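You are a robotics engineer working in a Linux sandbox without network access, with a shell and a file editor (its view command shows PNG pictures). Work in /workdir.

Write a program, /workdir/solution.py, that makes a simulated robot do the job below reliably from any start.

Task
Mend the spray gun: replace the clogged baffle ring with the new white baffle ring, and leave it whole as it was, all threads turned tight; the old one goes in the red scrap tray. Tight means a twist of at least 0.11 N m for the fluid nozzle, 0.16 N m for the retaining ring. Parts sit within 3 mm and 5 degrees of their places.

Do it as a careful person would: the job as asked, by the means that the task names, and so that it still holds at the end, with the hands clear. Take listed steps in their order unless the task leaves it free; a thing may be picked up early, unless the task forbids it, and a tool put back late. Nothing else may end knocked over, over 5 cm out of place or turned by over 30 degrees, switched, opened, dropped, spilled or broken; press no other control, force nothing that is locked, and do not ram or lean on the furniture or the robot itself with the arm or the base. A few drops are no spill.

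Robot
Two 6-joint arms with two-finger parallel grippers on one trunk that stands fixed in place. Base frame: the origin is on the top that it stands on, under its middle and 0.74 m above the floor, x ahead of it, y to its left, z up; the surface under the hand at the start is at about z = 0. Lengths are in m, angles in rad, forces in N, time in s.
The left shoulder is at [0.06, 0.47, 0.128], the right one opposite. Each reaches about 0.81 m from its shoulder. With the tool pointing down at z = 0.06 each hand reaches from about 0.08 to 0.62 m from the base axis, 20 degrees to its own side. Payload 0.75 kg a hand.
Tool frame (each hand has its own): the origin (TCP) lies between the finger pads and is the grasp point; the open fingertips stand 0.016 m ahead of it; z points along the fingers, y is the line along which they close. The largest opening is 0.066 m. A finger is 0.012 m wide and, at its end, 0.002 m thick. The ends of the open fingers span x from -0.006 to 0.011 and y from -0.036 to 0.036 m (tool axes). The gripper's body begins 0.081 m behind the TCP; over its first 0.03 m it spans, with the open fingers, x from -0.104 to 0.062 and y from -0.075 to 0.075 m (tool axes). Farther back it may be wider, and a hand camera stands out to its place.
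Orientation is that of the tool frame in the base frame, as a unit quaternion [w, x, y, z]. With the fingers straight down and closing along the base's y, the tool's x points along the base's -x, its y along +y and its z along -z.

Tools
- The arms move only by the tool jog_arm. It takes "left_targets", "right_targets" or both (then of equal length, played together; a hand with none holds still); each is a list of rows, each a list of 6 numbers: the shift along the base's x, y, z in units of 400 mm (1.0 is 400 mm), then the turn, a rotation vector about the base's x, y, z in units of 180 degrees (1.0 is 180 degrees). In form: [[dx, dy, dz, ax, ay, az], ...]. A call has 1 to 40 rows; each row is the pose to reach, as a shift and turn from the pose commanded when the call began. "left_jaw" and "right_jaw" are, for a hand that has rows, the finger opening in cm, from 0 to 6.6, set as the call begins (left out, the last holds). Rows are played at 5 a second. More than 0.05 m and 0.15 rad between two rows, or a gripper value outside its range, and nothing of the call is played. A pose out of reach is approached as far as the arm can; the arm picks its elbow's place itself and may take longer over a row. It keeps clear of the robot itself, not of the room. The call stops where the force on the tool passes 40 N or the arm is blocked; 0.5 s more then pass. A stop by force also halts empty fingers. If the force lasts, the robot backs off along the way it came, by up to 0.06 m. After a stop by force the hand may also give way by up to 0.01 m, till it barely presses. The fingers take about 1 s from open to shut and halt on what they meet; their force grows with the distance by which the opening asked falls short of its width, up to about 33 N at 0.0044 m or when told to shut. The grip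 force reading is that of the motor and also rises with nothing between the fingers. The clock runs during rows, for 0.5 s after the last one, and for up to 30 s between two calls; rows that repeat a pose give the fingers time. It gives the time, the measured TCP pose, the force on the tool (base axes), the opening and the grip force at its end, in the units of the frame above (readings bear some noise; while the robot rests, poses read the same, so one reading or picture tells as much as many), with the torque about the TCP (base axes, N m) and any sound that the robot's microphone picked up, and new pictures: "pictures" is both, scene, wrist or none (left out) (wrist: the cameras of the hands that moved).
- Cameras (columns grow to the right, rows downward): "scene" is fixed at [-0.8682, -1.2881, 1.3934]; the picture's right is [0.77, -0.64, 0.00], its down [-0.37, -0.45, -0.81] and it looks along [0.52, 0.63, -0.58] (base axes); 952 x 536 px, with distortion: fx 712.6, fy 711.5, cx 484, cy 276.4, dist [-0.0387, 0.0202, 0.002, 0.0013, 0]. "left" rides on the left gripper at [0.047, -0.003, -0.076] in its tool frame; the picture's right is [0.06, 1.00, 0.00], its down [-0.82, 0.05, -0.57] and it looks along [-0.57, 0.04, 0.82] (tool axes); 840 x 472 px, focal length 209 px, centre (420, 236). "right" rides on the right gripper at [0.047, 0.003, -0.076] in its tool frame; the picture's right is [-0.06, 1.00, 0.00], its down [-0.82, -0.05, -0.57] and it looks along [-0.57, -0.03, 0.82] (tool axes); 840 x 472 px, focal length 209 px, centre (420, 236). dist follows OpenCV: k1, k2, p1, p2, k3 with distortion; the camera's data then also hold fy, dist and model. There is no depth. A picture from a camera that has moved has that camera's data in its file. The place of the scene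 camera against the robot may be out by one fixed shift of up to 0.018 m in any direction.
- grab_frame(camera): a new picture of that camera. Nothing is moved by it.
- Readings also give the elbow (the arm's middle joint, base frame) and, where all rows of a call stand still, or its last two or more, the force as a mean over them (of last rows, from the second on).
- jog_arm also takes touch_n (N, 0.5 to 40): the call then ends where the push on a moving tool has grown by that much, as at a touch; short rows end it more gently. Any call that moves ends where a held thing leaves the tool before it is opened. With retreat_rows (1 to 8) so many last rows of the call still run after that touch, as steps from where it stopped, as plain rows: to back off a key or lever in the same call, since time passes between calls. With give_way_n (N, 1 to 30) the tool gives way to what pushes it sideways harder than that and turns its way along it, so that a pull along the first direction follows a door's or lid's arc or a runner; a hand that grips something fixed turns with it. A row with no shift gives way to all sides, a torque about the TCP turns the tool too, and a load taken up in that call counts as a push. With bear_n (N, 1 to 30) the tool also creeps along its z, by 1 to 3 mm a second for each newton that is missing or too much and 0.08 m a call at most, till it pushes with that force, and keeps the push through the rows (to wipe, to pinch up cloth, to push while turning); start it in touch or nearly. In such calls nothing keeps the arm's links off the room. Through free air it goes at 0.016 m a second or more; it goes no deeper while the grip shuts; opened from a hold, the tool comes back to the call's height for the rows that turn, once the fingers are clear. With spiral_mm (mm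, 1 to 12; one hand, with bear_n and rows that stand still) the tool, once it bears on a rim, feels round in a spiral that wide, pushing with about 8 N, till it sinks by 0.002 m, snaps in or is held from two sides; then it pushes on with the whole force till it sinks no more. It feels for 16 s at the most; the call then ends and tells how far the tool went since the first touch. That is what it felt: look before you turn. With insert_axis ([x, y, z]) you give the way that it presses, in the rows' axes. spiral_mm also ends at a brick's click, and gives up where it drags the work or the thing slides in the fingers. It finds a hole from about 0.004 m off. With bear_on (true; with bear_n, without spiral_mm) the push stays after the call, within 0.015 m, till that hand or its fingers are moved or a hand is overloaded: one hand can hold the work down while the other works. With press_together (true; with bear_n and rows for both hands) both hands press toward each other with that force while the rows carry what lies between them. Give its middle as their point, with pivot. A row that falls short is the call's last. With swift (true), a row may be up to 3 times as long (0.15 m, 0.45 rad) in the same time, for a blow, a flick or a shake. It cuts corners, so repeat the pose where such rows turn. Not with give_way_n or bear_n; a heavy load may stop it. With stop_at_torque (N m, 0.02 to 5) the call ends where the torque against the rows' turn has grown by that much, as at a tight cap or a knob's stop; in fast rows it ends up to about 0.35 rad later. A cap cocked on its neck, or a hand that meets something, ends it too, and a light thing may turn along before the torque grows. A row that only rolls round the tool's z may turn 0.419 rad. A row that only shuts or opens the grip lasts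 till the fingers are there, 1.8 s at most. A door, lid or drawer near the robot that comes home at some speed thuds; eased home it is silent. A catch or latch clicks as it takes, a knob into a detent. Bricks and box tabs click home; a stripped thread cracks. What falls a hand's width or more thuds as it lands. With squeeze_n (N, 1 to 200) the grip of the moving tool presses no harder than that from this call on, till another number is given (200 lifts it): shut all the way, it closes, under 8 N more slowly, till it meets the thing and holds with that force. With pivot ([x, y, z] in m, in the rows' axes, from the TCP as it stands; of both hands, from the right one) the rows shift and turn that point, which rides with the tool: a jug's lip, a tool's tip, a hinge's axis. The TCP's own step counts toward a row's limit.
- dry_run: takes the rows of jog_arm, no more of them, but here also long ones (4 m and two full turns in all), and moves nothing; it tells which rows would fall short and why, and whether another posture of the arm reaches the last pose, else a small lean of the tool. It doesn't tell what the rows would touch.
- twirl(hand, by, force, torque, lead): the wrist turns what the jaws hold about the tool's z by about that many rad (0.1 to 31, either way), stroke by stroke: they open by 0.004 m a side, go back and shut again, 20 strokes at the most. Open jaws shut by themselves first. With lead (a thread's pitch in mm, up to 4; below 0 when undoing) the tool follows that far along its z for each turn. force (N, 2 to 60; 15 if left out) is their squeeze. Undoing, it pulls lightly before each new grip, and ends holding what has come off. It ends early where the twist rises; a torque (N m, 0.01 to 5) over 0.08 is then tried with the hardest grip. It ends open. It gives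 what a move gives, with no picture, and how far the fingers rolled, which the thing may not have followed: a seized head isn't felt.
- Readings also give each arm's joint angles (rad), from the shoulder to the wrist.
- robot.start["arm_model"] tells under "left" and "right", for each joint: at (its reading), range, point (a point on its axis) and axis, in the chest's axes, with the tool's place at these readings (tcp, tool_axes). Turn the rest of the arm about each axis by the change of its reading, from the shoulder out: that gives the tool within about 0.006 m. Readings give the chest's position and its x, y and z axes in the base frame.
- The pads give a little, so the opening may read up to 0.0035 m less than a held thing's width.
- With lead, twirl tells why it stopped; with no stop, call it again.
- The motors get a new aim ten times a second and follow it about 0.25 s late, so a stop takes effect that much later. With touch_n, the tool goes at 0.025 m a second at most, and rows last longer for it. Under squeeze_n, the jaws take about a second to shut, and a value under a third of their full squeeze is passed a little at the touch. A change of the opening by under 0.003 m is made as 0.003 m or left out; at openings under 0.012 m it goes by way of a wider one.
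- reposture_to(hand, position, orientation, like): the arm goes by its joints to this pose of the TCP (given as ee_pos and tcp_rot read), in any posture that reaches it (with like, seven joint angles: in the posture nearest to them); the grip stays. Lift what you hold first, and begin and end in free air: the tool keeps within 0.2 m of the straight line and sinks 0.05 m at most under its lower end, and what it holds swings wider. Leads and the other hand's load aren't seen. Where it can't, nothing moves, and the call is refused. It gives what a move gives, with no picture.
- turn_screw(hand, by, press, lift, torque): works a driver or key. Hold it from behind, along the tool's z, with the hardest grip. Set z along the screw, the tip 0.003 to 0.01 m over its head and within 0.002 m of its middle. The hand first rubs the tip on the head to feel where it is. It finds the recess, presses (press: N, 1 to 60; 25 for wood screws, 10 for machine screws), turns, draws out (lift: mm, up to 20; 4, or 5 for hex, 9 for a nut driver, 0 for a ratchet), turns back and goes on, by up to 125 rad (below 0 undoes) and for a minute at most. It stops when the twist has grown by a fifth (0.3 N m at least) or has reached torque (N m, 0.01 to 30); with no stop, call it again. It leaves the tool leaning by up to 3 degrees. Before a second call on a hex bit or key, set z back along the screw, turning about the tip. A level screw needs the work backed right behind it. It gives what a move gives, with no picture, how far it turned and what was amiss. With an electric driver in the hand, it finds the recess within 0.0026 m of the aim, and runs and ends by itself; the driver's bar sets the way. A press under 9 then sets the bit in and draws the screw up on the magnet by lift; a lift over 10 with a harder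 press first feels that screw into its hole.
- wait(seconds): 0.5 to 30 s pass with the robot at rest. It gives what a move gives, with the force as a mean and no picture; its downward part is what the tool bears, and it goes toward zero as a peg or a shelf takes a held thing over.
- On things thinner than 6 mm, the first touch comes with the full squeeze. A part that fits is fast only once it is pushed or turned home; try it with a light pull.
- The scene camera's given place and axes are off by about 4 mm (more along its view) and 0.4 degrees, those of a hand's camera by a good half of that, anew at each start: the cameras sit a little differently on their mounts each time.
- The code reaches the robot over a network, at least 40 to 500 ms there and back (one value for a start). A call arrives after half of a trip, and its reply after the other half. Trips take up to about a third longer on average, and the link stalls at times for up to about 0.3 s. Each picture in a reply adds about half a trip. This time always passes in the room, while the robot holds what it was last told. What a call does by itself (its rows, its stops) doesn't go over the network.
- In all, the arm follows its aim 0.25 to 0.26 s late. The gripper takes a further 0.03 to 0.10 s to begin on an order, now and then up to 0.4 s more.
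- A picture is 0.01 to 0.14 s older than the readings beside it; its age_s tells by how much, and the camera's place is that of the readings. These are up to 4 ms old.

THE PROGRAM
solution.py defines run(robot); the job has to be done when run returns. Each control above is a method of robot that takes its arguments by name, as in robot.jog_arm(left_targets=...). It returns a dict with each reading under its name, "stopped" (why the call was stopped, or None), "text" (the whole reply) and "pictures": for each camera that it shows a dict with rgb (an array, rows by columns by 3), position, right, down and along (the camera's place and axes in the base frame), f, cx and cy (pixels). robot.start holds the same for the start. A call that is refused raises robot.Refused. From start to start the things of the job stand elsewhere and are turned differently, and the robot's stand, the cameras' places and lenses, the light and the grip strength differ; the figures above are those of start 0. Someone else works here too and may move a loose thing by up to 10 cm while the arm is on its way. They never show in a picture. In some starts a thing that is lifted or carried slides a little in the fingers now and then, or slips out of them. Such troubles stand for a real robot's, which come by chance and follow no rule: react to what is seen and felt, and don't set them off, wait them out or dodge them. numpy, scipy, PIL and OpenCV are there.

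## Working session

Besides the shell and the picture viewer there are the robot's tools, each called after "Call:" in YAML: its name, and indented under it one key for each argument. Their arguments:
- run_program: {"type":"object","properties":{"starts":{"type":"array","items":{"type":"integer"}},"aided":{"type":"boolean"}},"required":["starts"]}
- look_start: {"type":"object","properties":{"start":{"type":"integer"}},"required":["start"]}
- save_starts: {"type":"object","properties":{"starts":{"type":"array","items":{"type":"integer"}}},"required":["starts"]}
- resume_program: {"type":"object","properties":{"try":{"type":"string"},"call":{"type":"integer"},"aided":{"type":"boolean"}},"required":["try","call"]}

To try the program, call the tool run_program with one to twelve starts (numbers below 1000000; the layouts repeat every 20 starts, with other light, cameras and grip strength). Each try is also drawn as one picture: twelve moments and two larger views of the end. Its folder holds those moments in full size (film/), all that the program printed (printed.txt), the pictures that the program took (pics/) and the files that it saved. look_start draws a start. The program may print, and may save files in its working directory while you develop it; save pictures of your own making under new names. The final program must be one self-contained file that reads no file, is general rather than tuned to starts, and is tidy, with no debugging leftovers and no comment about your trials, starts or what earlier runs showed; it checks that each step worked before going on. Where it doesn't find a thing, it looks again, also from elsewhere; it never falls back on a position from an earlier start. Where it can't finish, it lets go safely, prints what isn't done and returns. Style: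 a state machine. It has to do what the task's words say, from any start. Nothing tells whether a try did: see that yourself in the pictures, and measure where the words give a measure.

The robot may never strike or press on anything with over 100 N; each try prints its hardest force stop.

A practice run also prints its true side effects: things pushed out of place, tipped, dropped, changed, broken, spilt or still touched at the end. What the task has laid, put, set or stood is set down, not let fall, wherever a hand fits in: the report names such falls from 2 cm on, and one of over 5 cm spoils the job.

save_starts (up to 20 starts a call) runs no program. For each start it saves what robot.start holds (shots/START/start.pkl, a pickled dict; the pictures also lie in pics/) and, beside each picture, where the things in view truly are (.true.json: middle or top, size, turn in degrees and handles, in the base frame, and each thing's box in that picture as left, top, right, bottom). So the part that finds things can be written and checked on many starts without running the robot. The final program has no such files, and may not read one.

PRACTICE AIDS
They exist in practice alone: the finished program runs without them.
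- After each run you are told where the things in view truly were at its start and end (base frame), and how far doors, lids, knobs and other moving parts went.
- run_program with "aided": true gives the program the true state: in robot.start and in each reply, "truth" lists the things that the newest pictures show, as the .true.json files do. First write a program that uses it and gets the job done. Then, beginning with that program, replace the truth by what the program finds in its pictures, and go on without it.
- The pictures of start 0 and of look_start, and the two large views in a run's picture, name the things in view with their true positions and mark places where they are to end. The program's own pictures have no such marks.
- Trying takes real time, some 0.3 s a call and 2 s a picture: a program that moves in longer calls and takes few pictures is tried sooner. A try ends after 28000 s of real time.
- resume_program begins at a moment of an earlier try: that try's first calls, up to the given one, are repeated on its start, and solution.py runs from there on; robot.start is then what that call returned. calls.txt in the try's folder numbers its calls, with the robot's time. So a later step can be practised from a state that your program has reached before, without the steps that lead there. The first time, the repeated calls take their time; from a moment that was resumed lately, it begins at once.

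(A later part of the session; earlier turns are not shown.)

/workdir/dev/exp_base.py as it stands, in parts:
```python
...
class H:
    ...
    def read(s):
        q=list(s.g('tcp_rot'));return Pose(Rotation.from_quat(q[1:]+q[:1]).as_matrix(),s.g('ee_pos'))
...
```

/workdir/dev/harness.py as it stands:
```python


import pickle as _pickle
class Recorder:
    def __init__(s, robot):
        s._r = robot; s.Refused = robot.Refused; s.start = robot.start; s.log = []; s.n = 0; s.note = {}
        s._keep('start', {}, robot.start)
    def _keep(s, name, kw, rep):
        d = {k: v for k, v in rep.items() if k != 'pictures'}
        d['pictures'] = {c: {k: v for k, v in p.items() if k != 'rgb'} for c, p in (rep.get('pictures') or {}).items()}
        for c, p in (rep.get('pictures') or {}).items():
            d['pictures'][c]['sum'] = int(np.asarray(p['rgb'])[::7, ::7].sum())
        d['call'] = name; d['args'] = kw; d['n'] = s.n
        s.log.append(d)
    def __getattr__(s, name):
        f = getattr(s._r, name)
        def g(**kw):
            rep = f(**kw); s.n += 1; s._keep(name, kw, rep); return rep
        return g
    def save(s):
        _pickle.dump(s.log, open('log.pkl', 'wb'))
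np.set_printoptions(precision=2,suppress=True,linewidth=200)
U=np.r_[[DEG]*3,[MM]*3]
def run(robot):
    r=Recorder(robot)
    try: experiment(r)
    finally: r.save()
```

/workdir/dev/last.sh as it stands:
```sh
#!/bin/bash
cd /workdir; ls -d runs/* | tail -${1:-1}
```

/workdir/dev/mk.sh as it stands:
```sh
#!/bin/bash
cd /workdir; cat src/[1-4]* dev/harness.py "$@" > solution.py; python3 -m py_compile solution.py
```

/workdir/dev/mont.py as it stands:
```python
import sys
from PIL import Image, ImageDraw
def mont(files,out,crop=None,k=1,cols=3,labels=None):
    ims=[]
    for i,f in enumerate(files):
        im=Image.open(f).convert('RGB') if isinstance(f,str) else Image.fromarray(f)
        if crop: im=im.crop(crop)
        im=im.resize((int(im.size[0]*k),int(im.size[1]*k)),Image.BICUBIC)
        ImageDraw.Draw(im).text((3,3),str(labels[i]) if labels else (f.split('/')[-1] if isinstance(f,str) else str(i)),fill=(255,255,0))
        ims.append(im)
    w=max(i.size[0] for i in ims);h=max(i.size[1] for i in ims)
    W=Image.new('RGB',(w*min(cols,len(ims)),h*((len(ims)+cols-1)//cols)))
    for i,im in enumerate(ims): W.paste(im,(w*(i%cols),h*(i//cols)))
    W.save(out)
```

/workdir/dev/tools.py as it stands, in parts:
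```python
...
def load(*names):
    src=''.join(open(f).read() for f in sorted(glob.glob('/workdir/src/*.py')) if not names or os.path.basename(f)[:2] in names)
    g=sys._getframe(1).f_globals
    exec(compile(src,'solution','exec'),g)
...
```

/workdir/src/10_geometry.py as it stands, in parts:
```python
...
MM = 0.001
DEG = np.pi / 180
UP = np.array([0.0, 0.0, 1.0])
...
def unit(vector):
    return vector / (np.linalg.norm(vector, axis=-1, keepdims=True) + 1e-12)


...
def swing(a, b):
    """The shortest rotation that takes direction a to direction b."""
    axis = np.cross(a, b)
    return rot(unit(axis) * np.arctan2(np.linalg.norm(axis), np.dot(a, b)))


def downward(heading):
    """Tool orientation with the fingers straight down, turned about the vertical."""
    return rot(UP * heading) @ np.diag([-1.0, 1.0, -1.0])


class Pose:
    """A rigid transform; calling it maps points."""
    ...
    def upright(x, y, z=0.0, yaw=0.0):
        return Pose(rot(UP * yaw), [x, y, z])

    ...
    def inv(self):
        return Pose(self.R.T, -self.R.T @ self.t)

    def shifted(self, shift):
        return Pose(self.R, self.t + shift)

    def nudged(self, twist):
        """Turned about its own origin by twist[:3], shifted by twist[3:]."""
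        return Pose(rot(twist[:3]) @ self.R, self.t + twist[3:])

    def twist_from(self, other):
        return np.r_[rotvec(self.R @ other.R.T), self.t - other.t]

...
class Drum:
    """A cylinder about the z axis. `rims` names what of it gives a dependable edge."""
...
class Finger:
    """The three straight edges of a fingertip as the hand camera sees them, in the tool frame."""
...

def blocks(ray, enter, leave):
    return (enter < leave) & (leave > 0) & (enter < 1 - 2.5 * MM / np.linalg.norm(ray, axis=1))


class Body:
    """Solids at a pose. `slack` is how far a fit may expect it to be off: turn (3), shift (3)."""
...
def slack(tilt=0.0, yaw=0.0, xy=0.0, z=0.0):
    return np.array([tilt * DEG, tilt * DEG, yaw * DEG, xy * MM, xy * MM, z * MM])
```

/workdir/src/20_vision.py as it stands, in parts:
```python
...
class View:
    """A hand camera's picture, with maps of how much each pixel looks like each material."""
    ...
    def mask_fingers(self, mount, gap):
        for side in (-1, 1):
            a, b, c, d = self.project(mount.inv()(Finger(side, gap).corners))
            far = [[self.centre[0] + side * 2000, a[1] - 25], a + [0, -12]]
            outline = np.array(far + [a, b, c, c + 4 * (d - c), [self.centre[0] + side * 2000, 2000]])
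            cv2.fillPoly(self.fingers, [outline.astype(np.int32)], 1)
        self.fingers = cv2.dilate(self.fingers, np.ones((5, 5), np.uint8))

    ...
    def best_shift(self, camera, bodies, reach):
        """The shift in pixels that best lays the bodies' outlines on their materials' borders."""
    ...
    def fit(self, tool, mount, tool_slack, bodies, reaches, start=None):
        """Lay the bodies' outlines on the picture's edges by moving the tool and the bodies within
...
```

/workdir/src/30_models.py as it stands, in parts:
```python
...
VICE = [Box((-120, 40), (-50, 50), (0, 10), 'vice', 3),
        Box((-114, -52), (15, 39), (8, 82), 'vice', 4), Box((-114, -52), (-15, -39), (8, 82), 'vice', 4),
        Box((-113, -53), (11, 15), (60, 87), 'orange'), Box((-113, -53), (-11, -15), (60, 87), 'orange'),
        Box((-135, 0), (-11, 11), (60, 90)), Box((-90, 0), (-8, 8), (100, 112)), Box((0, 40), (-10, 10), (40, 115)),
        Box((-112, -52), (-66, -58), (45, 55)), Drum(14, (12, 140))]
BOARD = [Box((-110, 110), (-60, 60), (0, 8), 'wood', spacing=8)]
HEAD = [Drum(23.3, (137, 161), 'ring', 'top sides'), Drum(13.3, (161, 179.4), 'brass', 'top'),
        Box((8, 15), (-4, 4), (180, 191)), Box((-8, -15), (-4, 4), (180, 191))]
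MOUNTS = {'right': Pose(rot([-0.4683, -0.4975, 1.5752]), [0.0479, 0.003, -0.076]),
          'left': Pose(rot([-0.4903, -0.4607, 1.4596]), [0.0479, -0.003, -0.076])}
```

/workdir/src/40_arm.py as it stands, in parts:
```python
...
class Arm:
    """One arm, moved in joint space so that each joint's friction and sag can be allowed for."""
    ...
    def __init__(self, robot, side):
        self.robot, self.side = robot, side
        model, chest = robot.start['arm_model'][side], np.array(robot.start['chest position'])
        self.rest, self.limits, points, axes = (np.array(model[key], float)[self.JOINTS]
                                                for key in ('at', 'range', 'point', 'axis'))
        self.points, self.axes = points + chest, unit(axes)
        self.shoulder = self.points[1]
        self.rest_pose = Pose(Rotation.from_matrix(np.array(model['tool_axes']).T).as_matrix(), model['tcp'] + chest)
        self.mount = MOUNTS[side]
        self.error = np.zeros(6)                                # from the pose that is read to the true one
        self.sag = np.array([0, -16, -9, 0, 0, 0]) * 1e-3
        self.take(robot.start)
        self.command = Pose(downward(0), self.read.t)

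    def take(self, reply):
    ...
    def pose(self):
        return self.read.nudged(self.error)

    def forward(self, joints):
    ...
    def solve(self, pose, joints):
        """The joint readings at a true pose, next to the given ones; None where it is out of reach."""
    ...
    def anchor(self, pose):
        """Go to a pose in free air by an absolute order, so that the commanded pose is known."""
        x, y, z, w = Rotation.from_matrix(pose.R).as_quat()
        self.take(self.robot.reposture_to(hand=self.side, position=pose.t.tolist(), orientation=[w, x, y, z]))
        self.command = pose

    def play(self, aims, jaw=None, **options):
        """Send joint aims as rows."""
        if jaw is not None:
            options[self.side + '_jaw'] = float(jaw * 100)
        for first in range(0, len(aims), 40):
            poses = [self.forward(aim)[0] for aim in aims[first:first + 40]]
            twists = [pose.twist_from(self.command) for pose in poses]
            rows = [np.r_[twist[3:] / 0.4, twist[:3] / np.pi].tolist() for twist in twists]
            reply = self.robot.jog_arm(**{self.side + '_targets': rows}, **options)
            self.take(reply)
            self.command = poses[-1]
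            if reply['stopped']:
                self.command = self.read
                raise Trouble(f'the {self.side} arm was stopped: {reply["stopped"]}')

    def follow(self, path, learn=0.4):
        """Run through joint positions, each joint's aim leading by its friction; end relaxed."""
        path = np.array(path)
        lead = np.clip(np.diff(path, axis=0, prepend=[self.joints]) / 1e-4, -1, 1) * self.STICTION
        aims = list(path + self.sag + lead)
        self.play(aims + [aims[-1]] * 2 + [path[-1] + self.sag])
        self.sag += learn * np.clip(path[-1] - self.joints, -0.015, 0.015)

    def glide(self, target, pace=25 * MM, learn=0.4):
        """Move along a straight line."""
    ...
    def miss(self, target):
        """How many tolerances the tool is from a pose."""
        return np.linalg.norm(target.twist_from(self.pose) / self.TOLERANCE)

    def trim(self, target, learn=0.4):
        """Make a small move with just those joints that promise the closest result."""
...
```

View /workdir/v/a.png

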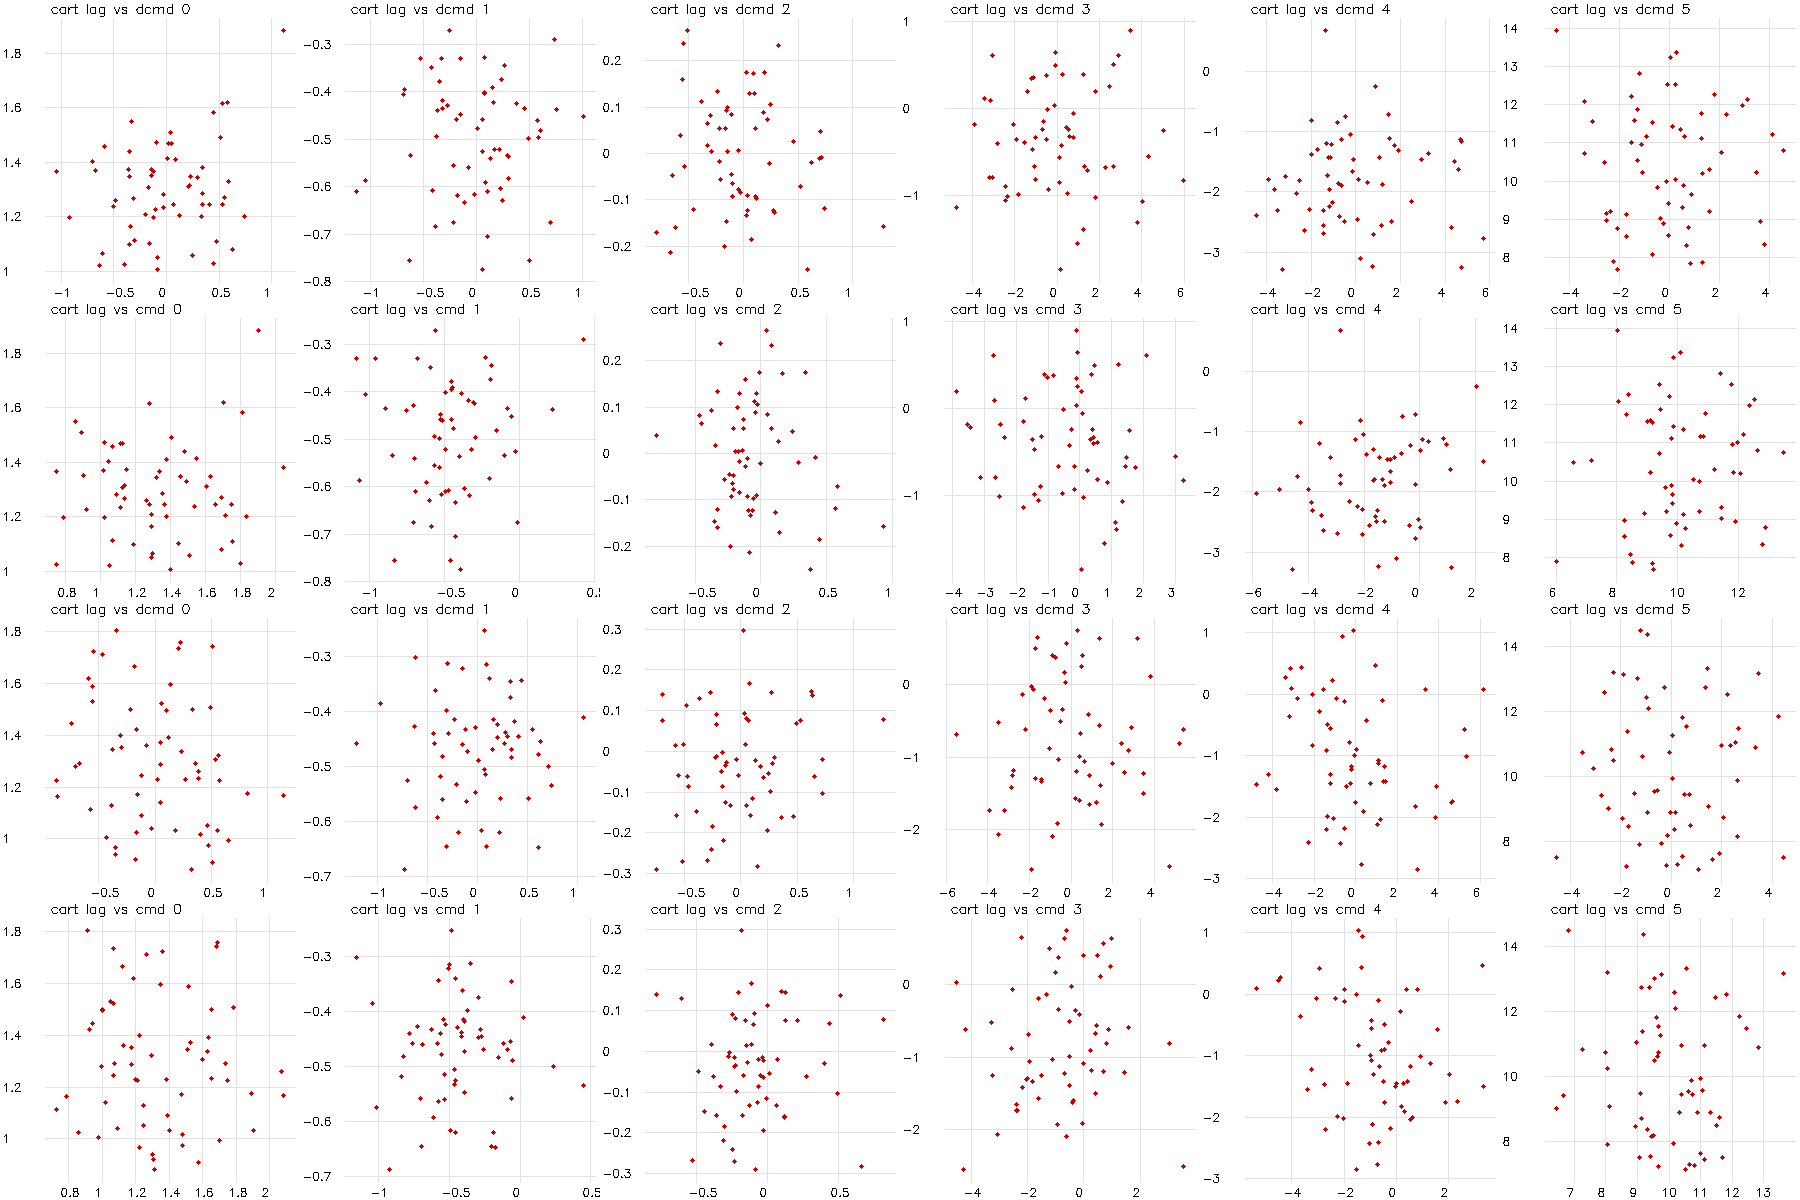

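```bash
cd /workdir; cat > dev/e10.py <<'E'
def experiment(r):
    L=Arm(r,'left');L.anchor(Pose(downward(0),[.25,.42,.3]))
    A=Arm(r,'right');home=Pose(downward(0),[.23,-.05,.26]);A.anchor(home)
    A.glide(home);A.trim(home);A.trim(home)
    lead=np.zeros(6);orig=A.follow
    def mk(scale,hold,rows):
        def follow(path,learn):
            path=np.array(path);d=path[-1]-A.joints
            if rows: path=np.array([A.joints+d*(k+1)/rows for k in range(rows)])
            new=np.where(abs(d)>1e-4,np.sign(d)*A.STICTION*scale,lead*.7)
            n=len(path);aims=[p+A.sag+lead+(new-lead)*min(1,(k+1)/max(1,n//3)) for k,p in enumerate(path)];lead[:]=new
            A.play(aims+[aims[-1]]*hold);A.sag+=learn*np.clip(path[-1]-A.joints,-.015,.015)
        return follow
    def full(T,learn): 
        q=A.solve(T,A.joints);A.follow([(q+A.joints)/2,q],learn)
    aim=[None]
    def plain(T,learn):
        if aim[0] is None: aim[0]=(T,A.solve(A.command.nudged(A.error),A.joints))
        q=A.solve(T,A.joints);qp=A.solve(aim[0][0],A.joints);a=aim[0][1]+(q-qp)+.6*(qp-A.joints)
        A.play([aim[0][1]+(a-aim[0][1])*k/3 for k in (1,2,3)]);aim[0]=(T,a)
    for name,f,mv,learn in [('A',orig,A.trim,.4),('A.15',orig,A.trim,.15),('B',mk(1,0,0),A.trim,.3),('B hold',mk(1,3,0),A.trim,.3),('B slow',mk(1,0,9),A.trim,.3),('B full',mk(1,0,0),full,.3),('B full slow',mk(1,0,9),full,.3),('plain',None,plain,0)]:
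        res=[];A.follow=f
        for rep in range(2):
            for z in list(range(0,-31,-3))+list(range(-27,0,3)):
                T=home.shifted(UP*z*MM);mv(T,learn);res.append(T.twist_from(A.pose))
        print(name,np.sqrt((np.array(res)[2:]**2).mean(0))/U,abs(np.array(res)[2:]).max(0)/U,A.sag*1000)
E
dev/mk.sh dev/e10.py
```

```text
(no output)
```

Call:
run_program:
  starts: [9,14]
  aided: true

```text
start 9: the program ran to its end; ended at 485 s after 296 calls; force stops 0; side effects: none; picture: runs/012_start9/film.png
truly, at the start (base frame, m): spray gun vice middle [0.196, 0.033, 0.083], turned -83.0 degrees; white baffle ring middle [0.27, -0.223, 0.019], turned -99.0 degrees; brass air cap middle [0.21, -0.021, 0.173], turned -83.0 degrees; fluid nozzle middle [0.21, -0.021, 0.167], turned -83.0 degrees; retaining ring middle [0.21, -0.021, 0.149], turned -83.0 degrees; red scrap tray inside top [0.232, 0.271, 0.004], turned -106.0 degrees; spray gun leaflet middle [0.496, -0.059, 0.133], turned -97.0 degrees; gun parts board middle [0.238, -0.293, 0.011], turned -99.0 degrees; red scrap tray middle [0.232, 0.271, 0.014], turned -106.0 degrees
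truly, at the end (base frame, m): spray gun vice middle [0.196, 0.033, 0.083], turned -83.0 degrees; white baffle ring middle [0.27, -0.223, 0.019], turned -99.0 degrees; brass air cap middle [0.21, -0.021, 0.173], turned -83.0 degrees; fluid nozzle middle [0.21, -0.021, 0.167], turned -83.0 degrees; retaining ring middle [0.21, -0.021, 0.149], turned -83.0 degrees; red scrap tray inside top [0.232, 0.271, 0.004], turned -106.0 degrees; spray gun leaflet middle [0.496, -0.059, 0.133], turned -97.0 degrees; red scrap tray middle [0.232, 0.271, 0.014], turned -106.0 degrees; gun parts board middle [0.238, -0.293, 0.011], turned -99.0 degrees
A [0.58 0.34 0.11 0.38 0.62 1.65] [1.2  0.63 0.3  0.89 1.36 3.44] [ -0.41 -15.34  -5.83   0.61  -0.61   0.55]
A.15 [0.57 0.26 0.06 0.31 0.56 1.68] [1.16 0.63 0.08 0.83 1.78 3.68] [ -0.41 -15.73  -6.2   -0.22  -2.69   0.14]
B [0.5  0.33 0.07 0.5  0.58 1.57] [0.98 0.7  0.13 1.39 1.59 3.2 ] [ -1.01 -15.71 -10.72  -0.11  -0.6   -0.54]
B hold [0.47 0.3  0.13 0.46 0.59 1.23] [1.1  0.78 0.26 1.04 1.61 2.93] [ -1.01 -16.59  -9.81   0.38  -1.61  -0.79]
B slow [0.48 0.26 0.2  0.63 0.65 1.65] [0.88 0.48 0.52 1.81 1.22 3.49] [ -0.41 -15.07 -10.92  -0.57  -1.27  -0.8 ]
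B full [0.18 0.12 0.19 1.17 0.64 0.97] [0.45 0.35 0.49 2.63 1.43 3.28] [ -1.18 -16.56  -6.45   0.64  -4.9   -3.96]
B full slow [0.13 0.18 0.23 0.87 0.49 1.  ] [0.35 0.45 0.53 2.22 1.26 2.37] [ -0.75 -18.94  -5.89  -1.45  -4.61  -2.93]
plain [0.32 0.13 0.16 0.71 0.96 2.4 ] [0.77 0.28 0.26 1.65 1.84 5.63] [ -0.75 -18.94  -5.89  -1.45  -4.61  -2.93]

start 14: the program ran to its end; ended at 537 s after 295 calls; force stops 0; side effects: none; picture: runs/012_start14/film.png
truly, at the start (base frame, m): spray gun vice middle [0.229, -0.06, 0.083], turned -53.0 degrees; white baffle ring middle [0.32, -0.22, 0.019], turned -90.0 degrees; brass air cap middle [0.267, -0.1, 0.173], turned -53.0 degrees; fluid nozzle middle [0.267, -0.1, 0.167], turned -53.0 degrees; retaining ring middle [0.267, -0.1, 0.149], turned -53.0 degrees; red scrap tray inside top [0.279, 0.224, 0.004], turned -83.0 degrees; spray gun leaflet middle [0.517, -0.115, 0.133], turned -79.0 degrees; gun parts board middle [0.3, -0.295, 0.011], turned -90.0 degrees; red scrap tray middle [0.279, 0.224, 0.014], turned -83.0 degrees
truly, at the end (base frame, m): spray gun vice middle [0.229, -0.06, 0.083], turned -53.0 degrees; white baffle ring middle [0.32, -0.22, 0.019], turned -90.0 degrees; brass air cap middle [0.267, -0.1, 0.173], turned -53.0 degrees; fluid nozzle middle [0.267, -0.1, 0.167], turned -53.0 degrees; retaining ring middle [0.267, -0.1, 0.149], turned -53.0 degrees; red scrap tray inside top [0.279, 0.224, 0.004], turned -83.0 degrees; spray gun leaflet middle [0.517, -0.115, 0.133], turned -79.0 degrees; red scrap tray middle [0.279, 0.224, 0.014], turned -83.0 degrees; gun parts board middle [0.3, -0.295, 0.011], turned -90.0 degrees
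A [0.63 0.33 0.08 0.44 0.65 1.53] [1.21 0.84 0.25 0.86 1.78 3.15] [ -1.23 -18.05  -8.48   0.18   2.11   1.66]
A.15 [0.62 0.42 0.14 0.38 0.42 1.73] [1.12 0.72 0.28 0.84 0.93 4.78] [ -0.93 -16.8  -11.17  -0.53   2.71   0.49]
B [0.52 0.23 0.1  0.27 0.57 1.93] [0.96 0.47 0.37 0.84 1.83 6.22] [ -0.33 -13.89 -12.01   0.83  -0.72   1.98]
B hold [0.59 0.25 0.19 0.41 0.44 1.69] [1.11 0.46 0.31 1.17 1.13 3.11] [ -0.33 -14.15 -13.44   1.63   1.84   1.13]
B slow [0.5  0.22 0.15 0.23 0.46 1.56] [1.   0.41 0.37 0.51 1.   3.16] [ -0.33 -15.58  -8.34   1.23  -0.14   1.7 ]
B full [0.21 0.11 0.19 0.71 0.6  1.34] [0.78 0.22 0.48 1.66 1.53 4.22] [  0.33 -16.75 -10.9    0.21   1.92   3.53]
B full slow [0.18 0.14 0.2  0.69 0.6  1.07] [0.41 0.35 0.46 1.67 1.4  2.86] [ -0.82 -21.22  -2.36   0.98  -3.22  -1.53]
plain [0.28 0.13 0.16 0.63 0.86 2.23] [0.72 0.37 0.37 1.34 1.82 6.28] [ -0.82 -21.22  -2.36   0.98  -3.22  -1.53]
```

```bash
cd /workdir; python3 - <<'E'
import re
s=open('src/40_arm.py').read()
s=s.replace('learn=0.4','learn=0.25')
s+='''
    def settle(self, target, within=1.2, tries=6):
        """Trim until the tool is within so many tolerances of a pose."""
        if np.linalg.norm(target.t - self.pose.t) > 12 * MM or self.miss(target) > 40:
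            self.glide(target)
        for _ in range(tries):
            if self.miss(target) < within or not self.trim(target):
                break

    def roll(self, angle, press=0.0, learn=0.0):
        """Turn the wrist alone (positive is clockwise from above), aiming `press` lower."""
        down = np.linalg.solve(self.forward(self.joints)[1], [0, 0, 0, 0, 0, -press])
        count = int(abs(angle) / 0.14) + 1
        aims = [self.joints + self.sag + down + np.eye(6)[5] * angle * (k + 1) / count for k in range(count)]
        self.play(aims)

    def jaws(self, gap, squeeze=None):
        """Open to a gap, or shut with a force, holding still."""
        options = {'squeeze_n': squeeze} if squeeze else {}
        self.play([self.joints + self.sag] * 6, jaw=gap, **options)
'''
open('src/40_arm.py','w').write(s)
E
cat > src/45_eye.py <<'E'


class Hand(Arm):
    """An arm with its camera, and what it holds (a body in the tool frame)."""

    def __init__(self, robot, side):
        super().__init__(robot, side)
        self.held = None

    @property
    def camera(self):
        return self.pose @ self.mount

    def view(self):
        view = View(self.robot.grab_frame(camera=self.side)['pictures'][self.side])
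        view.mask_fingers(self.mount, self.gap)
        return view

    def calibrate(self):
        """Find how the camera sits on its mount from the outline of the open fingers."""
        view = self.view()
        view.fingers[:] = 0
        fingers = Body([Finger(1, self.gap), Finger(-1, self.gap)], Pose())
        self.mount = view.fit(MOUNTS[self.side], Pose(), slack(0.15, 0.15, 2, 3), [fingers], [14, 12, 8, 4, 2, 2])
        return fingers.support > 0.5 * fingers.edges

    def track(self, bodies, wide=False, view=None):
        """Correct the tool's pose against the first of the bodies, and the others with it."""
        view = view or self.view()
        tool, start = self.pose, None
        bodies = list(bodies)
        if self.held:
            bodies.append(Body([Blind(solid) for solid in self.held.solids], tool @ self.held.pose))
        if wide:
            camera, aim = self.camera, np.array([0, -100.0])
            seen, expected = (unit(camera.R @ np.r_[pixel / view.focal, 1])
                              for pixel in (aim + view.best_shift(camera, bodies, 40), aim))
            start = Pose(swing(seen, expected) @ camera.R, camera.t) @ self.mount.inv()
        tool = view.fit(tool, self.mount, slack(4, 4, 10, 10) if wide else slack(1, 1, 3, 3), bodies,
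                        [16, 12, 10, 8, 6, 4, 3, 2, 2] if wide else [8, 6, 4, 3, 2, 2], start)
        self.error = tool.twist_from(self.read)
        return view
E
python3 - <<'E'
s=open('/workdir/src/10_geometry.py').read()
s=s.replace('''def blocks(ray''','''class Blind:
    """A solid that only hides others."""

    colour = None

    def __init__(self, solid):
        self.hides = solid.hides


def blocks(ray''')
open('/workdir/src/10_geometry.py','w').write(s)
E
cat > dev/x.py <<'E'
def tr(h,*names):
    d=next(d for d in h.robot.log[::-1] if d.get('truth'))
    return ' '.join(f"[{t['name'].split()[-2 if 'baffle' in t['name'] else -1]} {np.array(t['centre'])*1000} {t.get('yaw')} {t.get('tilt')}]" for t in d['truth'] if any(n in t['name'] for n in names) and 'centre' in t)
def look(h,bodies,tag='',names=(),wide=False):
    v=h.track(bodies,wide);W=h.pose;M=h.mount;G=bodies[0].pose;rel=G.inv()@W
    h.robot.log[-1]['fit']=(W.R,W.t,M.R,M.t,[(b.pose.R,b.pose.t) for b in bodies]);h.robot.log[-1]['tag']=tag;h.robot.log[-1]['gap']=h.gap
    if tag!='q': print(tag,h.robot.n,'rel',rel.t/MM,'lean',rel.R[:2,2]/DEG,'hd %.0f'%(W.yaw/DEG),'gap %.1f'%(h.gap/MM),[(int(b.support),int(b.edges)) for b in bodies],'F',h.force,tr(h,*names))
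    return v
def mark(name,r,**kw):
    print('MARK',name,r.n)
    def pk(o):
        if isinstance(o,Pose): return ('P',o.R,o.t)
        if isinstance(o,Hand): return ('H',o.side,{k:pk(getattr(o,k)) for k in ('error','sag','mount','command')})
        return o
    _pickle.dump({k:pk(v) for k,v in kw.items()},open(f'mark_{name}.pkl','wb'))
def unmark(r):
    first=r.start
    if 'arm_model' not in first or 'right_joint angles' not in first: raise Exception(str(list(first)))
    def up(o):
        if isinstance(o,tuple) and o[0]=='P': return Pose(o[1],o[2])
        if isinstance(o,tuple) and o[0]=='H':
            h=Hand(r,o[1])
            for k,v in o[2].items(): setattr(h,k,up(v))
            return h
        return o
    return {k:up(v) for k,v in _pickle.loads(STATE).items()}
def setup(r):
    t={t['name']:t for t in r.start['truth']};g=t['retaining ring'];b=t['gun parts board']
    L=Hand(r,'left');L.anchor(Pose(downward(0),[.25,.42,.3]))
    gun=Body(VICE+HEAD,Pose.upright(*g['centre'][:2],0,g['yaw']*DEG));board=Body(BOARD,Pose.upright(*b['centre'][:2],0,b['yaw']*DEG),slack(0,2,3))
    h=Hand(r,'right');h.anchor(Pose(downward(0),gun.pose([0,0,.26])));print('cal',h.calibrate());look(h,[gun,board],'first',wide=True)
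    return h,L,gun,board
E
cat > dev/e11.py <<'E'
def experiment(r):
    h,L,gun,board=setup(r);B=[gun,board];G=gun.pose
    at=lambda z,a=0:Pose(downward(a),G([0,0,z*MM]))
    h.settle(at(210),3);look(h,B,'210',wide=True)
    h.settle(at(158),3);look(h,B,'158');h.settle(at(158));look(h,B,'158')
    h.roll(-np.pi);look(h,B,'180');h.roll(np.pi);look(h,B,'0')
    for i in range(5):
        h.roll(2.6-h.joints[5]);h.settle(at(158+i,h.pose.yaw));look(h,B,f'start{i}')
        h.jaws(0,20);look(h,B,' shut',['vice'])
        h.roll(-5.2);look(h,B,' turned',['vice','retain','cap'])
        h.jaws(.058)
        h.roll(h.pose.yaw%(2*np.pi));look(h,B,' open')
    h.settle(at(162,h.pose.yaw));look(h,B,'top');h.jaws(0,15)
    mark('loose',r,h=h,L=L,G=G,P=board.pose)
    z0=h.pose.t[2]/MM;a=h.pose.yaw;gun.solids=VICE;h.held=Body([Drum(23.3,(-4,20))],Pose())
    for i in range(1,13):
        h.trim(at(z0+4*i,a));look(h,B,'lift',['retain','cap'])
    mark('up',r,h=h,L=L,G=G,P=board.pose)
E
dev/mk.sh dev/x.py dev/e11.py
```

```text
(no output)
```

Call:
run_program:
  starts: [9]
  aided: true

```text
start 9: the program ran to its end; ended at 185 s after 106 calls; force stops 0; side effects: sg ring is still touched; picture: runs/013_start9/film.png
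truly, at the start (base frame, m): spray gun vice middle [0.196, 0.033, 0.083], turned -83.0 degrees; white baffle ring middle [0.27, -0.223, 0.019], turned -99.0 degrees; brass air cap middle [0.21, -0.021, 0.173], turned -83.0 degrees; fluid nozzle middle [0.21, -0.021, 0.167], turned -83.0 degrees; retaining ring middle [0.21, -0.021, 0.149], turned -83.0 degrees; red scrap tray inside top [0.232, 0.271, 0.004], turned -106.0 degrees; spray gun leaflet middle [0.496, -0.059, 0.133], turned -97.0 degrees; gun parts board middle [0.238, -0.293, 0.011], turned -99.0 degrees; red scrap tray middle [0.232, 0.271, 0.014], turned -106.0 degrees
truly, at the end (base frame, m): spray gun vice middle [0.196, 0.033, 0.083], turned -83.0 degrees; white baffle ring middle [0.27, -0.223, 0.019], turned -99.0 degrees; brass air cap middle [0.209, -0.022, 0.173], turned -80.0 degrees; fluid nozzle middle [0.21, -0.021, 0.167], turned -83.0 degrees; retaining ring middle [0.209, -0.023, 0.199], turned -38.0 degrees; clogged baffle ring middle [0.21, -0.021, 0.15], turned -83.0 degrees; red scrap tray inside top [0.232, 0.271, 0.004], turned -106.0 degrees; spray gun leaflet middle [0.496, -0.059, 0.133], turned -97.0 degrees; red scrap tray middle [0.232, 0.271, 0.014], turned -106.0 degrees; gun parts board middle [0.238, -0.293, 0.011], turned -99.0 degrees
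.0 0]
 turned 75 rel [ -0.38   0.11 163.6 ] lean [-0.02 -0.92] hd -139 gap 45.2 [(57, 95), (12, 12)] F [-1.8 -0.2 -0.2] [vice [196.  33.  83.] -83.0 0] [cap [210. -21. 173.] -81.0 0] [ring [210. -22. 154.] -39.0 1]
 open 78 rel [ -0.86   1.2  162.35] lean [-0.89 -0.63] hd 0 gap 58.1 [(62, 112), (49, 49)] F [-1.2 -4.5 -4.4] 
top 82 rel [  0.15  -0.   162.5 ] lean [-0.6  -1.02] hd 0 gap 58.1 [(60, 112), (49, 49)] F [-1.8 -4.  -3. ] 
MARK loose 83
lift 85 rel [ -0.19   0.46 166.27] lean [-1.   -0.82] hd 1 gap 45.5 [(49, 77), (49, 49)] F [ 4.4 13.7  3.2] [cap [210. -22. 173.] -81.0 0] [ring [210. -21. 156.] -38.0 2]
lift 87 rel [ -0.06   0.79 171.02] lean [-1.57 -0.42] hd 0 gap 45.5 [(51, 79), (49, 49)] F [3.1 8.6 1.7] [cap [210. -22. 173.] -81.0 0] [ring [210. -21. 160.] -38.0 2]
lift 89 rel [  0.73   0.25 175.39] lean [-0.52 -1.17] hd 1 gap 45.5 [(51, 80), (50, 50)] F [1.  3.5 1.1] [cap [210. -22. 173.] -81.0 0] [ring [209. -22. 165.] -38.0 1]
lift 91 rel [ -0.41   0.9  177.23] lean [-1.08 -0.97] hd 0 gap 45.5 [(52, 81), (50, 50)] F [0.6 3.3 0. ] [cap [210. -22. 173.] -81.0 0] [ring [210. -21. 166.] -38.0 2]
lift 93 rel [  0.31  -0.87 181.55] lean [-0.71  0.71] hd 0 gap 45.5 [(53, 83), (52, 52)] F [-0.7 -3.2 -5.6] [cap [209. -22. 173.] -80.0 0] [ring [209. -22. 171.] -38.0 2]
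lift 95 rel [  0.19  -0.5  189.24] lean [0.23 0.42] hd 0 gap 45.5 [(56, 84), (53, 53)] F [-3.3 -9.7 -6.3] [cap [209. -22. 173.] -80.0 0] [ring [209. -22. 178.] -38.0 1]
lift 96 rel [  0.18  -0.31 189.23] lean [0.22 0.37] hd 0 gap 45.5 [(53, 84), (52, 53)] F [-3.3 -9.7 -6.3] [cap [209. -22. 173.] -80.0 0] [ring [209. -22. 178.] -38.0 1]
lift 98 rel [ -0.15   0.01 196.73] lean [0.04 0.38] hd 0 gap 45.5 [(57, 84), (54, 54)] F [1.5 4.9 1.3] [cap [209. -22. 173.] -80.0 0] [ring [209. -22. 186.] -38.0 2]
lift 100 rel [ -0.26   0.35 196.9 ] lean [-0.05  0.35] hd 0 gap 45.5 [(57, 85), (55, 55)] F [ 2.   7.1 -0.2] [cap [209. -22. 173.] -80.0 0] [ring [210. -22. 186.] -38.0 2]
lift 102 rel [  0.38   0.2  202.43] lean [-0.01  0.3 ] hd 0 gap 45.5 [(58, 84), (55, 55)] F [ 4.9 13.3  5.1] [cap [209. -22. 173.] -80.0 0] [ring [209. -22. 191.] -38.0 2]
lift 104 rel [ -0.32   0.4  209.69] lean [-0.35  0.47] hd 0 gap 45.5 [(57, 84), (55, 55)] F [ 3.7 10.5  4.7] [cap [209. -22. 173.] -80.0 0] [ring [210. -22. 199.] -38.0 2]
lift 106 rel [  0.79  -0.24 209.78] lean [0.02 0.34] hd 0 gap 45.5 [(57, 84), (55, 55)] F [ -3.7 -10.4  -6.5] [cap [209. -22. 173.] -80.0 0] [ring [209. -23. 199.] -38.0 2]
MARK up 106
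```

```bash
cd /workdir; head -30 $(dev/last.sh)/printed.txt
```

```text
cal True
first 4 rel [ -2.34  -3.71 251.26] lean [1.97 0.77] hd 2 gap 66.1 [(96, 137), (82, 82)] F [ -5.  -15.8  -8.3] 
210 6 rel [ -0.38   0.36 205.82] lean [ 0.1  -0.27] hd 0 gap 66.1 [(95, 124), (54, 54)] F [2.3 8.2 2.2] 
158 8 rel [ -0.69   0.52 155.74] lean [ 0.29 -0.22] hd 0 gap 66.1 [(63, 113), (48, 48)] F [2.2 7.5 0.2] 
158 10 rel [  0.37   0.3  157.22] lean [ 0.55 -0.38] hd 0 gap 66.1 [(65, 114), (48, 48)] F [ 1.6  4.8 -0.2] 
180 12 rel [  0.37  -0.05 157.62] lean [ 0.67 -0.48] hd 180 gap 66.1 [(71, 112), (49, 50)] F [3.7 8.8 2.7] 
0 14 rel [ -0.13   0.76 156.97] lean [ 0.24 -0.34] hd 0 gap 66.1 [(68, 114), (47, 48)] F [2.6 7.8 1.4] 
start0 17 rel [  0.51  -0.68 157.8 ] lean [ 0.41 -0.51] hd -76 gap 66.1 [(83, 105), (69, 69)] F [-4.  -8.3 -5. ] 
 shut 19 rel [ -0.24   0.22 158.38] lean [ 0.34 -0.43] hd -76 gap 45.5 [(70, 89), (70, 70)] F [2.5 7.1 2.1] [vice [196.  33.  83.] -83.0 0]
 turned 21 rel [  0.06  -0.34 158.67] lean [ 0.46 -0.44] hd -138 gap 44.6 [(57, 88), (12, 12)] F [ 4.2 11.   5.5] [vice [196.  33.  83.] -83.0 0] [cap [210. -21. 173.] -83.0 0] [ring [210. -21. 151.] -153.0 0]
 open 24 rel [ -0.72   1.16 158.73] lean [-0.31 -0.43] hd 0 gap 57.8 [(71, 110), (48, 49)] F [ 0.6  2.1 -0.6] 
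start1 28 rel [  0.7    0.14 159.39] lean [-0.01 -0.51] hd -76 gap 57.8 [(87, 106), (70, 70)] F [-1.8 -3.9 -1.6] 
 shut 30 rel [ -0.79   0.19 160.2 ] lean [-0.19 -0.4 ] hd -76 gap 44.6 [(75, 90), (70, 70)] F [1.5 2.2 0.2] [vice [196.  33.  83.] -83.0 0]
 turned 32 rel [ -0.89   0.61 161.12] lean [ 0.01 -0.57] hd -139 gap 44.6 [(64, 95), (12, 12)] F [-2.6 -5.1  0.6] [vice [196.  33.  83.] -83.0 0] [cap [210. -21. 173.] -83.0 0] [ring [210. -21. 152.] 144.0 0]
 open 35 rel [ -1.15   1.84 159.37] lean [-0.64 -0.18] hd 0 gap 57.8 [(65, 111), (48, 49)] F [ 1.8  2.7 -0.3] 
start2 43 rel [  0.41  -0.05 160.43] lean [-0.5  -0.42] hd -76 gap 57.8 [(84, 108), (72, 72)] F [ 0.1 -2.  -3.1] 
 shut 45 rel [  0.65   0.3  161.39] lean [-0.37 -0.5 ] hd -76 gap 45.2 [(69, 91), (72, 72)] F [-1.4 -4.   0.3] [vice [196.  33.  83.] -83.0 0]
 turned 47 rel [ -0.26  -0.37 162.23] lean [ 0.1  -0.66] hd -139 gap 44.8 [(57, 92), (12, 12)] F [-1.2 -1.  -0.1] [vice [196.  33.  83.] -83.0 0] [cap [210. -21. 173.] -83.0 0] [ring [210. -21. 153.] 84.0 0]
 open 50 rel [ -1.4    1.53 162.52] lean [-1.03 -0.3 ] hd 1 gap 57.8 [(60, 110), (48, 49)] F [ 2.6 11.3  4. ] 
start3 56 rel [  0.75  -0.16 160.3 ] lean [-0.14 -0.85] hd -76 gap 57.8 [(75, 108), (71, 72)] F [0.2 1.2 0.6] 
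 shut 58 rel [ -0.74   0.42 161.21] lean [-0.32 -0.8 ] hd -76 gap 45.2 [(70, 92), (72, 72)] F [-2.  -7.5  0.3] [vice [196.  33.  83.] -83.0 0]
 turned 60 rel [ -1.09   0.93 162.66] lean [ 0.14 -1.26] hd -138 gap 44.8 [(57, 94), (12, 12)] F [-2.6 -6.8  0.6] [vice [196.  33.  83.] -83.0 0] [cap [210. -22. 173.] -83.0 0] [ring [209. -22. 155.] 22.0 2]
 open 63 rel [ -0.97   1.6  162.15] lean [-0.67 -0.67] hd 0 gap 58.0 [(64, 111), (49, 49)] F [-1.8 -3.1 -2.3] 
start4 71 rel [  1.11   0.62 162.02] lean [-0.35 -0.83] hd -76 gap 58.0 [(72, 106), (73, 73)] F [1.6 1.8 0.1] 
 shut 73 rel [  0.05   0.1  163.06] lean [-0.46 -0.72] hd -76 gap 45.2 [(68, 94), (74, 74)] F [-2.5 -6.2 -0.7] [vice [196.  33.  83.] -83.0 0]
 turned 75 rel [ -0.38   0.11 163.6 ] lean [-0.02 -0.92] hd -139 gap 45.2 [(57, 95), (12, 12)] F [-1.8 -0.2 -0.2] [vice [196.  33.  83.] -83.0 0] [cap [210. -21. 173.] -81.0 0] [ring [210. -22. 154.] -39.0 1]
 open 78 rel [ -0.86   1.2  162.35] lean [-0.89 -0.63] hd 0 gap 58.1 [(62, 112), (49, 49)] F [-1.2 -4.5 -4.4] 
top 82 rel [  0.15  -0.   162.5 ] lean [-0.6  -1.02] hd 0 gap 58.1 [(60, 112), (49, 49)] F [-1.8 -4.  -3. ] 
MARK loose 83
lift 85 rel [ -0.19   0.46 166.27] lean [-1.   -0.82] hd 1 gap 45.5 [(49, 77), (49, 49)] F [ 4.4 13.7  3.2] [cap [210. -22. 173.] -81.0 0] [ring [210. -21. 156.] -38.0 2]
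```

```bash
cd /workdir; python3 - <<'E'
s=open('src/40_arm.py').read()
s=s.replace("""        self.command = Pose(downward(0), self.read.t)
""","""        self.command, self.aim = Pose(downward(0), self.read.t), self.joints + self.sag
""")
s=s.replace("""        self.command = pose

""","""        self.command, self.aim = pose, self.solve(pose.nudged(self.error), self.joints)

""")
s=s.replace("""            self.command = poses[-1]
            if reply['stopped']:
                self.command = self.read
""","""            self.command, self.aim = poses[-1], aims[first:first + 40][-1]
            if reply['stopped']:
                self.command, self.aim = self.read, self.joints
""")
s=s.replace("aims = [self.joints + self.sag + down +","aims = [self.aim + down +").replace("self.play([self.joints + self.sag] * 6, jaw","self.play([self.aim] * 6, jaw")
open('src/40_arm.py','w').write(s)
s=open('dev/x.py').read()
s=s.replace("""    first=r.start
    if 'arm_model' not in first or 'right_joint angles' not in first: raise Exception(str(list(first)))
""","""    st=_pickle.loads(STATE);r.start=dict(r.wait(seconds=.5));r.start['arm_model']=st.pop('model');r.log[0]['arm_model']=r.start['arm_model']
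""").replace("_pickle.loads(STATE).items()","st.items()").replace("            return h\n","            h.aim=h.solve(h.command.nudged(h.error),h.joints);return h\n")
open('dev/x.py','w').write(s)
E
cat > dev/state.sh <<'E'
#!/bin/bash
python3 -c "
import pickle
d=pickle.load(open('$1','rb'));d['model']=pickle.load(open('/workdir/shots/9/start.pkl','rb'))['arm_model']
print('STATE='+repr(pickle.dumps(d)))" > /workdir/dev/state.py
E
cat >> dev/x.py <<'E'
def tour(h,B,zs,tag,offs=((0,0),),heads=(-80,-40,0,45,90,135,180,215)):
    G=B[0].pose
    for z in zs:
        for o in offs:
            for a in heads:
                R=downward(a*DEG);T=Pose(R,G([0,0,z*MM])+R@np.r_[o,0]*MM)
                d=(a*DEG-h.pose.yaw+1.9)%(2*np.pi)-1.9 if False else (h.joints[5]-(h.joints[0]-a*DEG))
                h.roll(-d);h.glide(T);look(h,B,'q');h.robot.log[-1]['tag']=tag
E
cat > dev/e12.py <<'E'
def experiment(r):
    s=unmark(r);h=s['h'];G=s['G'];gun=Body(VICE,G);board=Body(BOARD,s['P'],slack(0,2,3));B=[gun,board]
    at=lambda z,a=0:Pose(downward(a),G([0,0,z*MM]))
    h.held=Body([Drum(23.3,(-4,20))],Pose())
    h.glide(at(240));look(h,B,'up');eg=h.error.copy()
    P=board.pose;a=P.yaw+np.pi;bd=Body(BOARD,P)
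    on=lambda x,y,z:Pose(downward(a),bd.pose(np.array([x,y,z])*MM))
    h.glide(on(70,0,240));h.glide(on(70,0,100));look(h,[bd],'board',['retain'],wide=True)
    h.settle(on(70,0,45),3);look(h,[bd],'board',['retain'])
    for z in range(40,20,-2): h.trim(on(70,0,z),0);look(h,[bd],f'down{z}',['retain'])
    h.jaws(.058);h.held=None;h.glide(on(70,0,60));look(h,[bd],'rel',['retain']);h.glide(on(70,0,240));eb=h.error.copy()
    h.error=eg;h.glide(at(240));h.jaws(.066);look(h,B,'back',wide=True)
    mark('cap',r,h=h,L=s['L'],G=G,P=P,eb=eb)
    tour(h,B,[215],'cap',((0,0),(25,0)))
    tour(h,B,[180],'cap')
    print((eb-eg)/U)
E
dev/state.sh runs/013_start9/mark_up.pkl; dev/mk.sh dev/x.py dev/state.py dev/e12.py
```

```text
(no output)
```

Call:
resume_program:
  try: "013_start9"
  call: 106
  aided: true

```text
start 9: the program ran to its end; ended at 323 s after 108 calls; force stops 0; side effects: none; picture: runs/014_start9/film.png
truly, at the start (base frame, m): spray gun vice middle [0.196, 0.033, 0.083], turned -83.0 degrees; white baffle ring middle [0.27, -0.223, 0.019], turned -99.0 degrees; brass air cap middle [0.21, -0.021, 0.173], turned -83.0 degrees; fluid nozzle middle [0.21, -0.021, 0.167], turned -83.0 degrees; retaining ring middle [0.21, -0.021, 0.149], turned -83.0 degrees; red scrap tray inside top [0.232, 0.271, 0.004], turned -106.0 degrees; spray gun leaflet middle [0.496, -0.059, 0.133], turned -97.0 degrees; gun parts board middle [0.238, -0.293, 0.011], turned -99.0 degrees; red scrap tray middle [0.232, 0.271, 0.014], turned -106.0 degrees
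truly, at the end (base frame, m): spray gun vice middle [0.196, 0.033, 0.083], turned -83.0 degrees; white baffle ring middle [0.27, -0.222, 0.019], turned -99.0 degrees; brass air cap middle [0.209, -0.022, 0.173], turned -80.0 degrees; fluid nozzle middle [0.21, -0.021, 0.167], turned -83.0 degrees; retaining ring middle [0.229, -0.361, 0.02], turned 42.0 degrees; clogged baffle ring middle [0.21, -0.021, 0.15], turned -83.0 degrees; red scrap tray inside top [0.232, 0.271, 0.004], turned -106.0 degrees; spray gun leaflet middle [0.496, -0.059, 0.133], turned -97.0 degrees; gun parts board middle [0.239, -0.293, 0.011], turned -99.0 degrees; red scrap tray middle [0.232, 0.271, 0.014], turned -106.0 degrees
up 3 rel [  0.53  -0.71 241.78] lean [0.09 0.13] hd -0 gap 45.5 [(56, 86), (71, 71)] F [-2.1 -6.7 -4.8] 
board 6 rel [ 75.57   6.3  103.35] lean [ 0.02 -0.41] hd 82 gap 45.5 [(51, 68)] F [ 4.4  1.1 -1.8] [ring [ 232. -369.   92.] 43.0 1]
board 9 rel [68.94 -0.04 44.04] lean [ 0.03 -0.03] hd 81 gap 45.5 [(41, 63)] F [ 2.8  0.6 -3.7] [ring [ 227. -361.   33.] 43.0 1]
down40 11 rel [69.62  0.56 42.08] lean [ 0.41 -0.1 ] hd 81 gap 45.5 [(42, 63)] F [ 1.8  1.6 -1.4] [ring [ 228. -362.   31.] 43.0 1]
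down38 13 rel [69.6   0.25 40.85] lean [ 0.52 -0.18] hd 81 gap 45.5 [(42, 62)] F [ 4.1  2.7 -3.4] [ring [ 228. -362.   30.] 43.0 1]
down36 15 rel [69.48  0.45 37.29] lean [ 0.87 -0.66] hd 81 gap 45.5 [(40, 62)] F [ 3.6  1.9 -4.4] [ring [ 228. -362.   26.] 43.0 1]
down34 17 rel [69.17  0.78 37.08] lean [ 0.78 -0.64] hd 81 gap 45.5 [(40, 62)] F [ 1.3  0.6 -0.7] [ring [ 228. -362.   26.] 43.0 1]
down32 19 rel [69.34  0.42 35.37] lean [ 1.   -0.86] hd 81 gap 45.5 [(38, 61)] F [ 4.8  2.3 -0.4] [ring [ 228. -362.   24.] 43.0 1]
down30 21 rel [68.61  1.16 32.35] lean [ 1.11 -1.03] hd 81 gap 45.5 [(37, 61)] F [-1.2 -0.9 -2.1] [ring [ 228. -361.   21.] 43.0 2]
down28 23 rel [68.7   0.75 30.93] lean [ 1.4  -1.27] hd 81 gap 45.4 [(37, 61)] F [3.  2.5 3.3] [ring [ 228. -361.   20.] 42.0 1]
down26 25 rel [68.35  1.47 30.18] lean [-0.5   1.01] hd 81 gap 45.4 [(34, 60)] F [-4.9 -4.5  9.5] [ring [ 229. -361.   20.] 42.0 0]
down24 27 rel [68.45  1.65 27.95] lean [-0.05  0.58] hd 82 gap 45.4 [(30, 60)] F [0.4 0.6 6.1] [ring [ 229. -361.   20.] 42.0 0]
down22 29 rel [68.57  1.69 25.97] lean [0.15 0.3 ] hd 82 gap 45.2 [(26, 59)] F [3.8 2.9 6. ] [ring [ 229. -361.   20.] 42.0 0]
rel 32 rel [69.36  1.1  62.02] lean [-0.23  0.71] hd 81 gap 58.1 [(56, 71)] F [-2.  -1.6  1.8] [ring [ 229. -361.   20.] 42.0 0]
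back 36 rel [ -1.31   0.68 236.24] lean [ 0.53 -0.21] hd -0 gap 66.1 [(58, 90), (70, 76)] F [-0.6 -1.3  0.1] 
MARK cap 36
[-0.23  0.69  0.53  5.08 -6.22  2.08]
```

```bash
cd /workdir; cat > dev/pics.py <<'E'
import sys;sys.path.insert(0,'/workdir/dev')
from tools import *
from PIL import Image
def shots(run,tag=None):
    L=pickle.load(open(f'/workdir/{run}/log.pkl','rb'));F={}
    for f in sorted(glob.glob(f'/workdir/{run}/pics/*.png')):
        im=np.array(Image.open(f).convert('RGB'));F[int(im[::7,::7].sum())]=(f,im)
    out=[]
    for d in L:
        if d['call']=='grab_frame' and (tag is None or any(d.get('tag','').strip().startswith(t) for t in tag.split(','))):
            (c,p),=d['pictures'].items()
            if p['sum'] in F: p=dict(p,rgb=F[p['sum']][1],file=F[p['sum']][0]);out.append((d,p))
    return out
if __name__=='__main__':
    S=shots(sys.argv[1],sys.argv[2] if sys.argv[2]!='-' else None);S=eval('S['+sys.argv[3]+']');crop=eval(sys.argv[4]);k=float(sys.argv[5])
    mont([p['rgb'] for d,p in S],'/workdir/v/a.png',crop=crop,k=k,cols=int(1800//((crop[2]-crop[0])*k)),labels=[f"{d['n']} {d.get('tag')}" for d,p in S])
E
python3 dev/pics.py runs/014_start9 cap 16:24 330,90,510,290 2.5
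```

```text
(no output)
```

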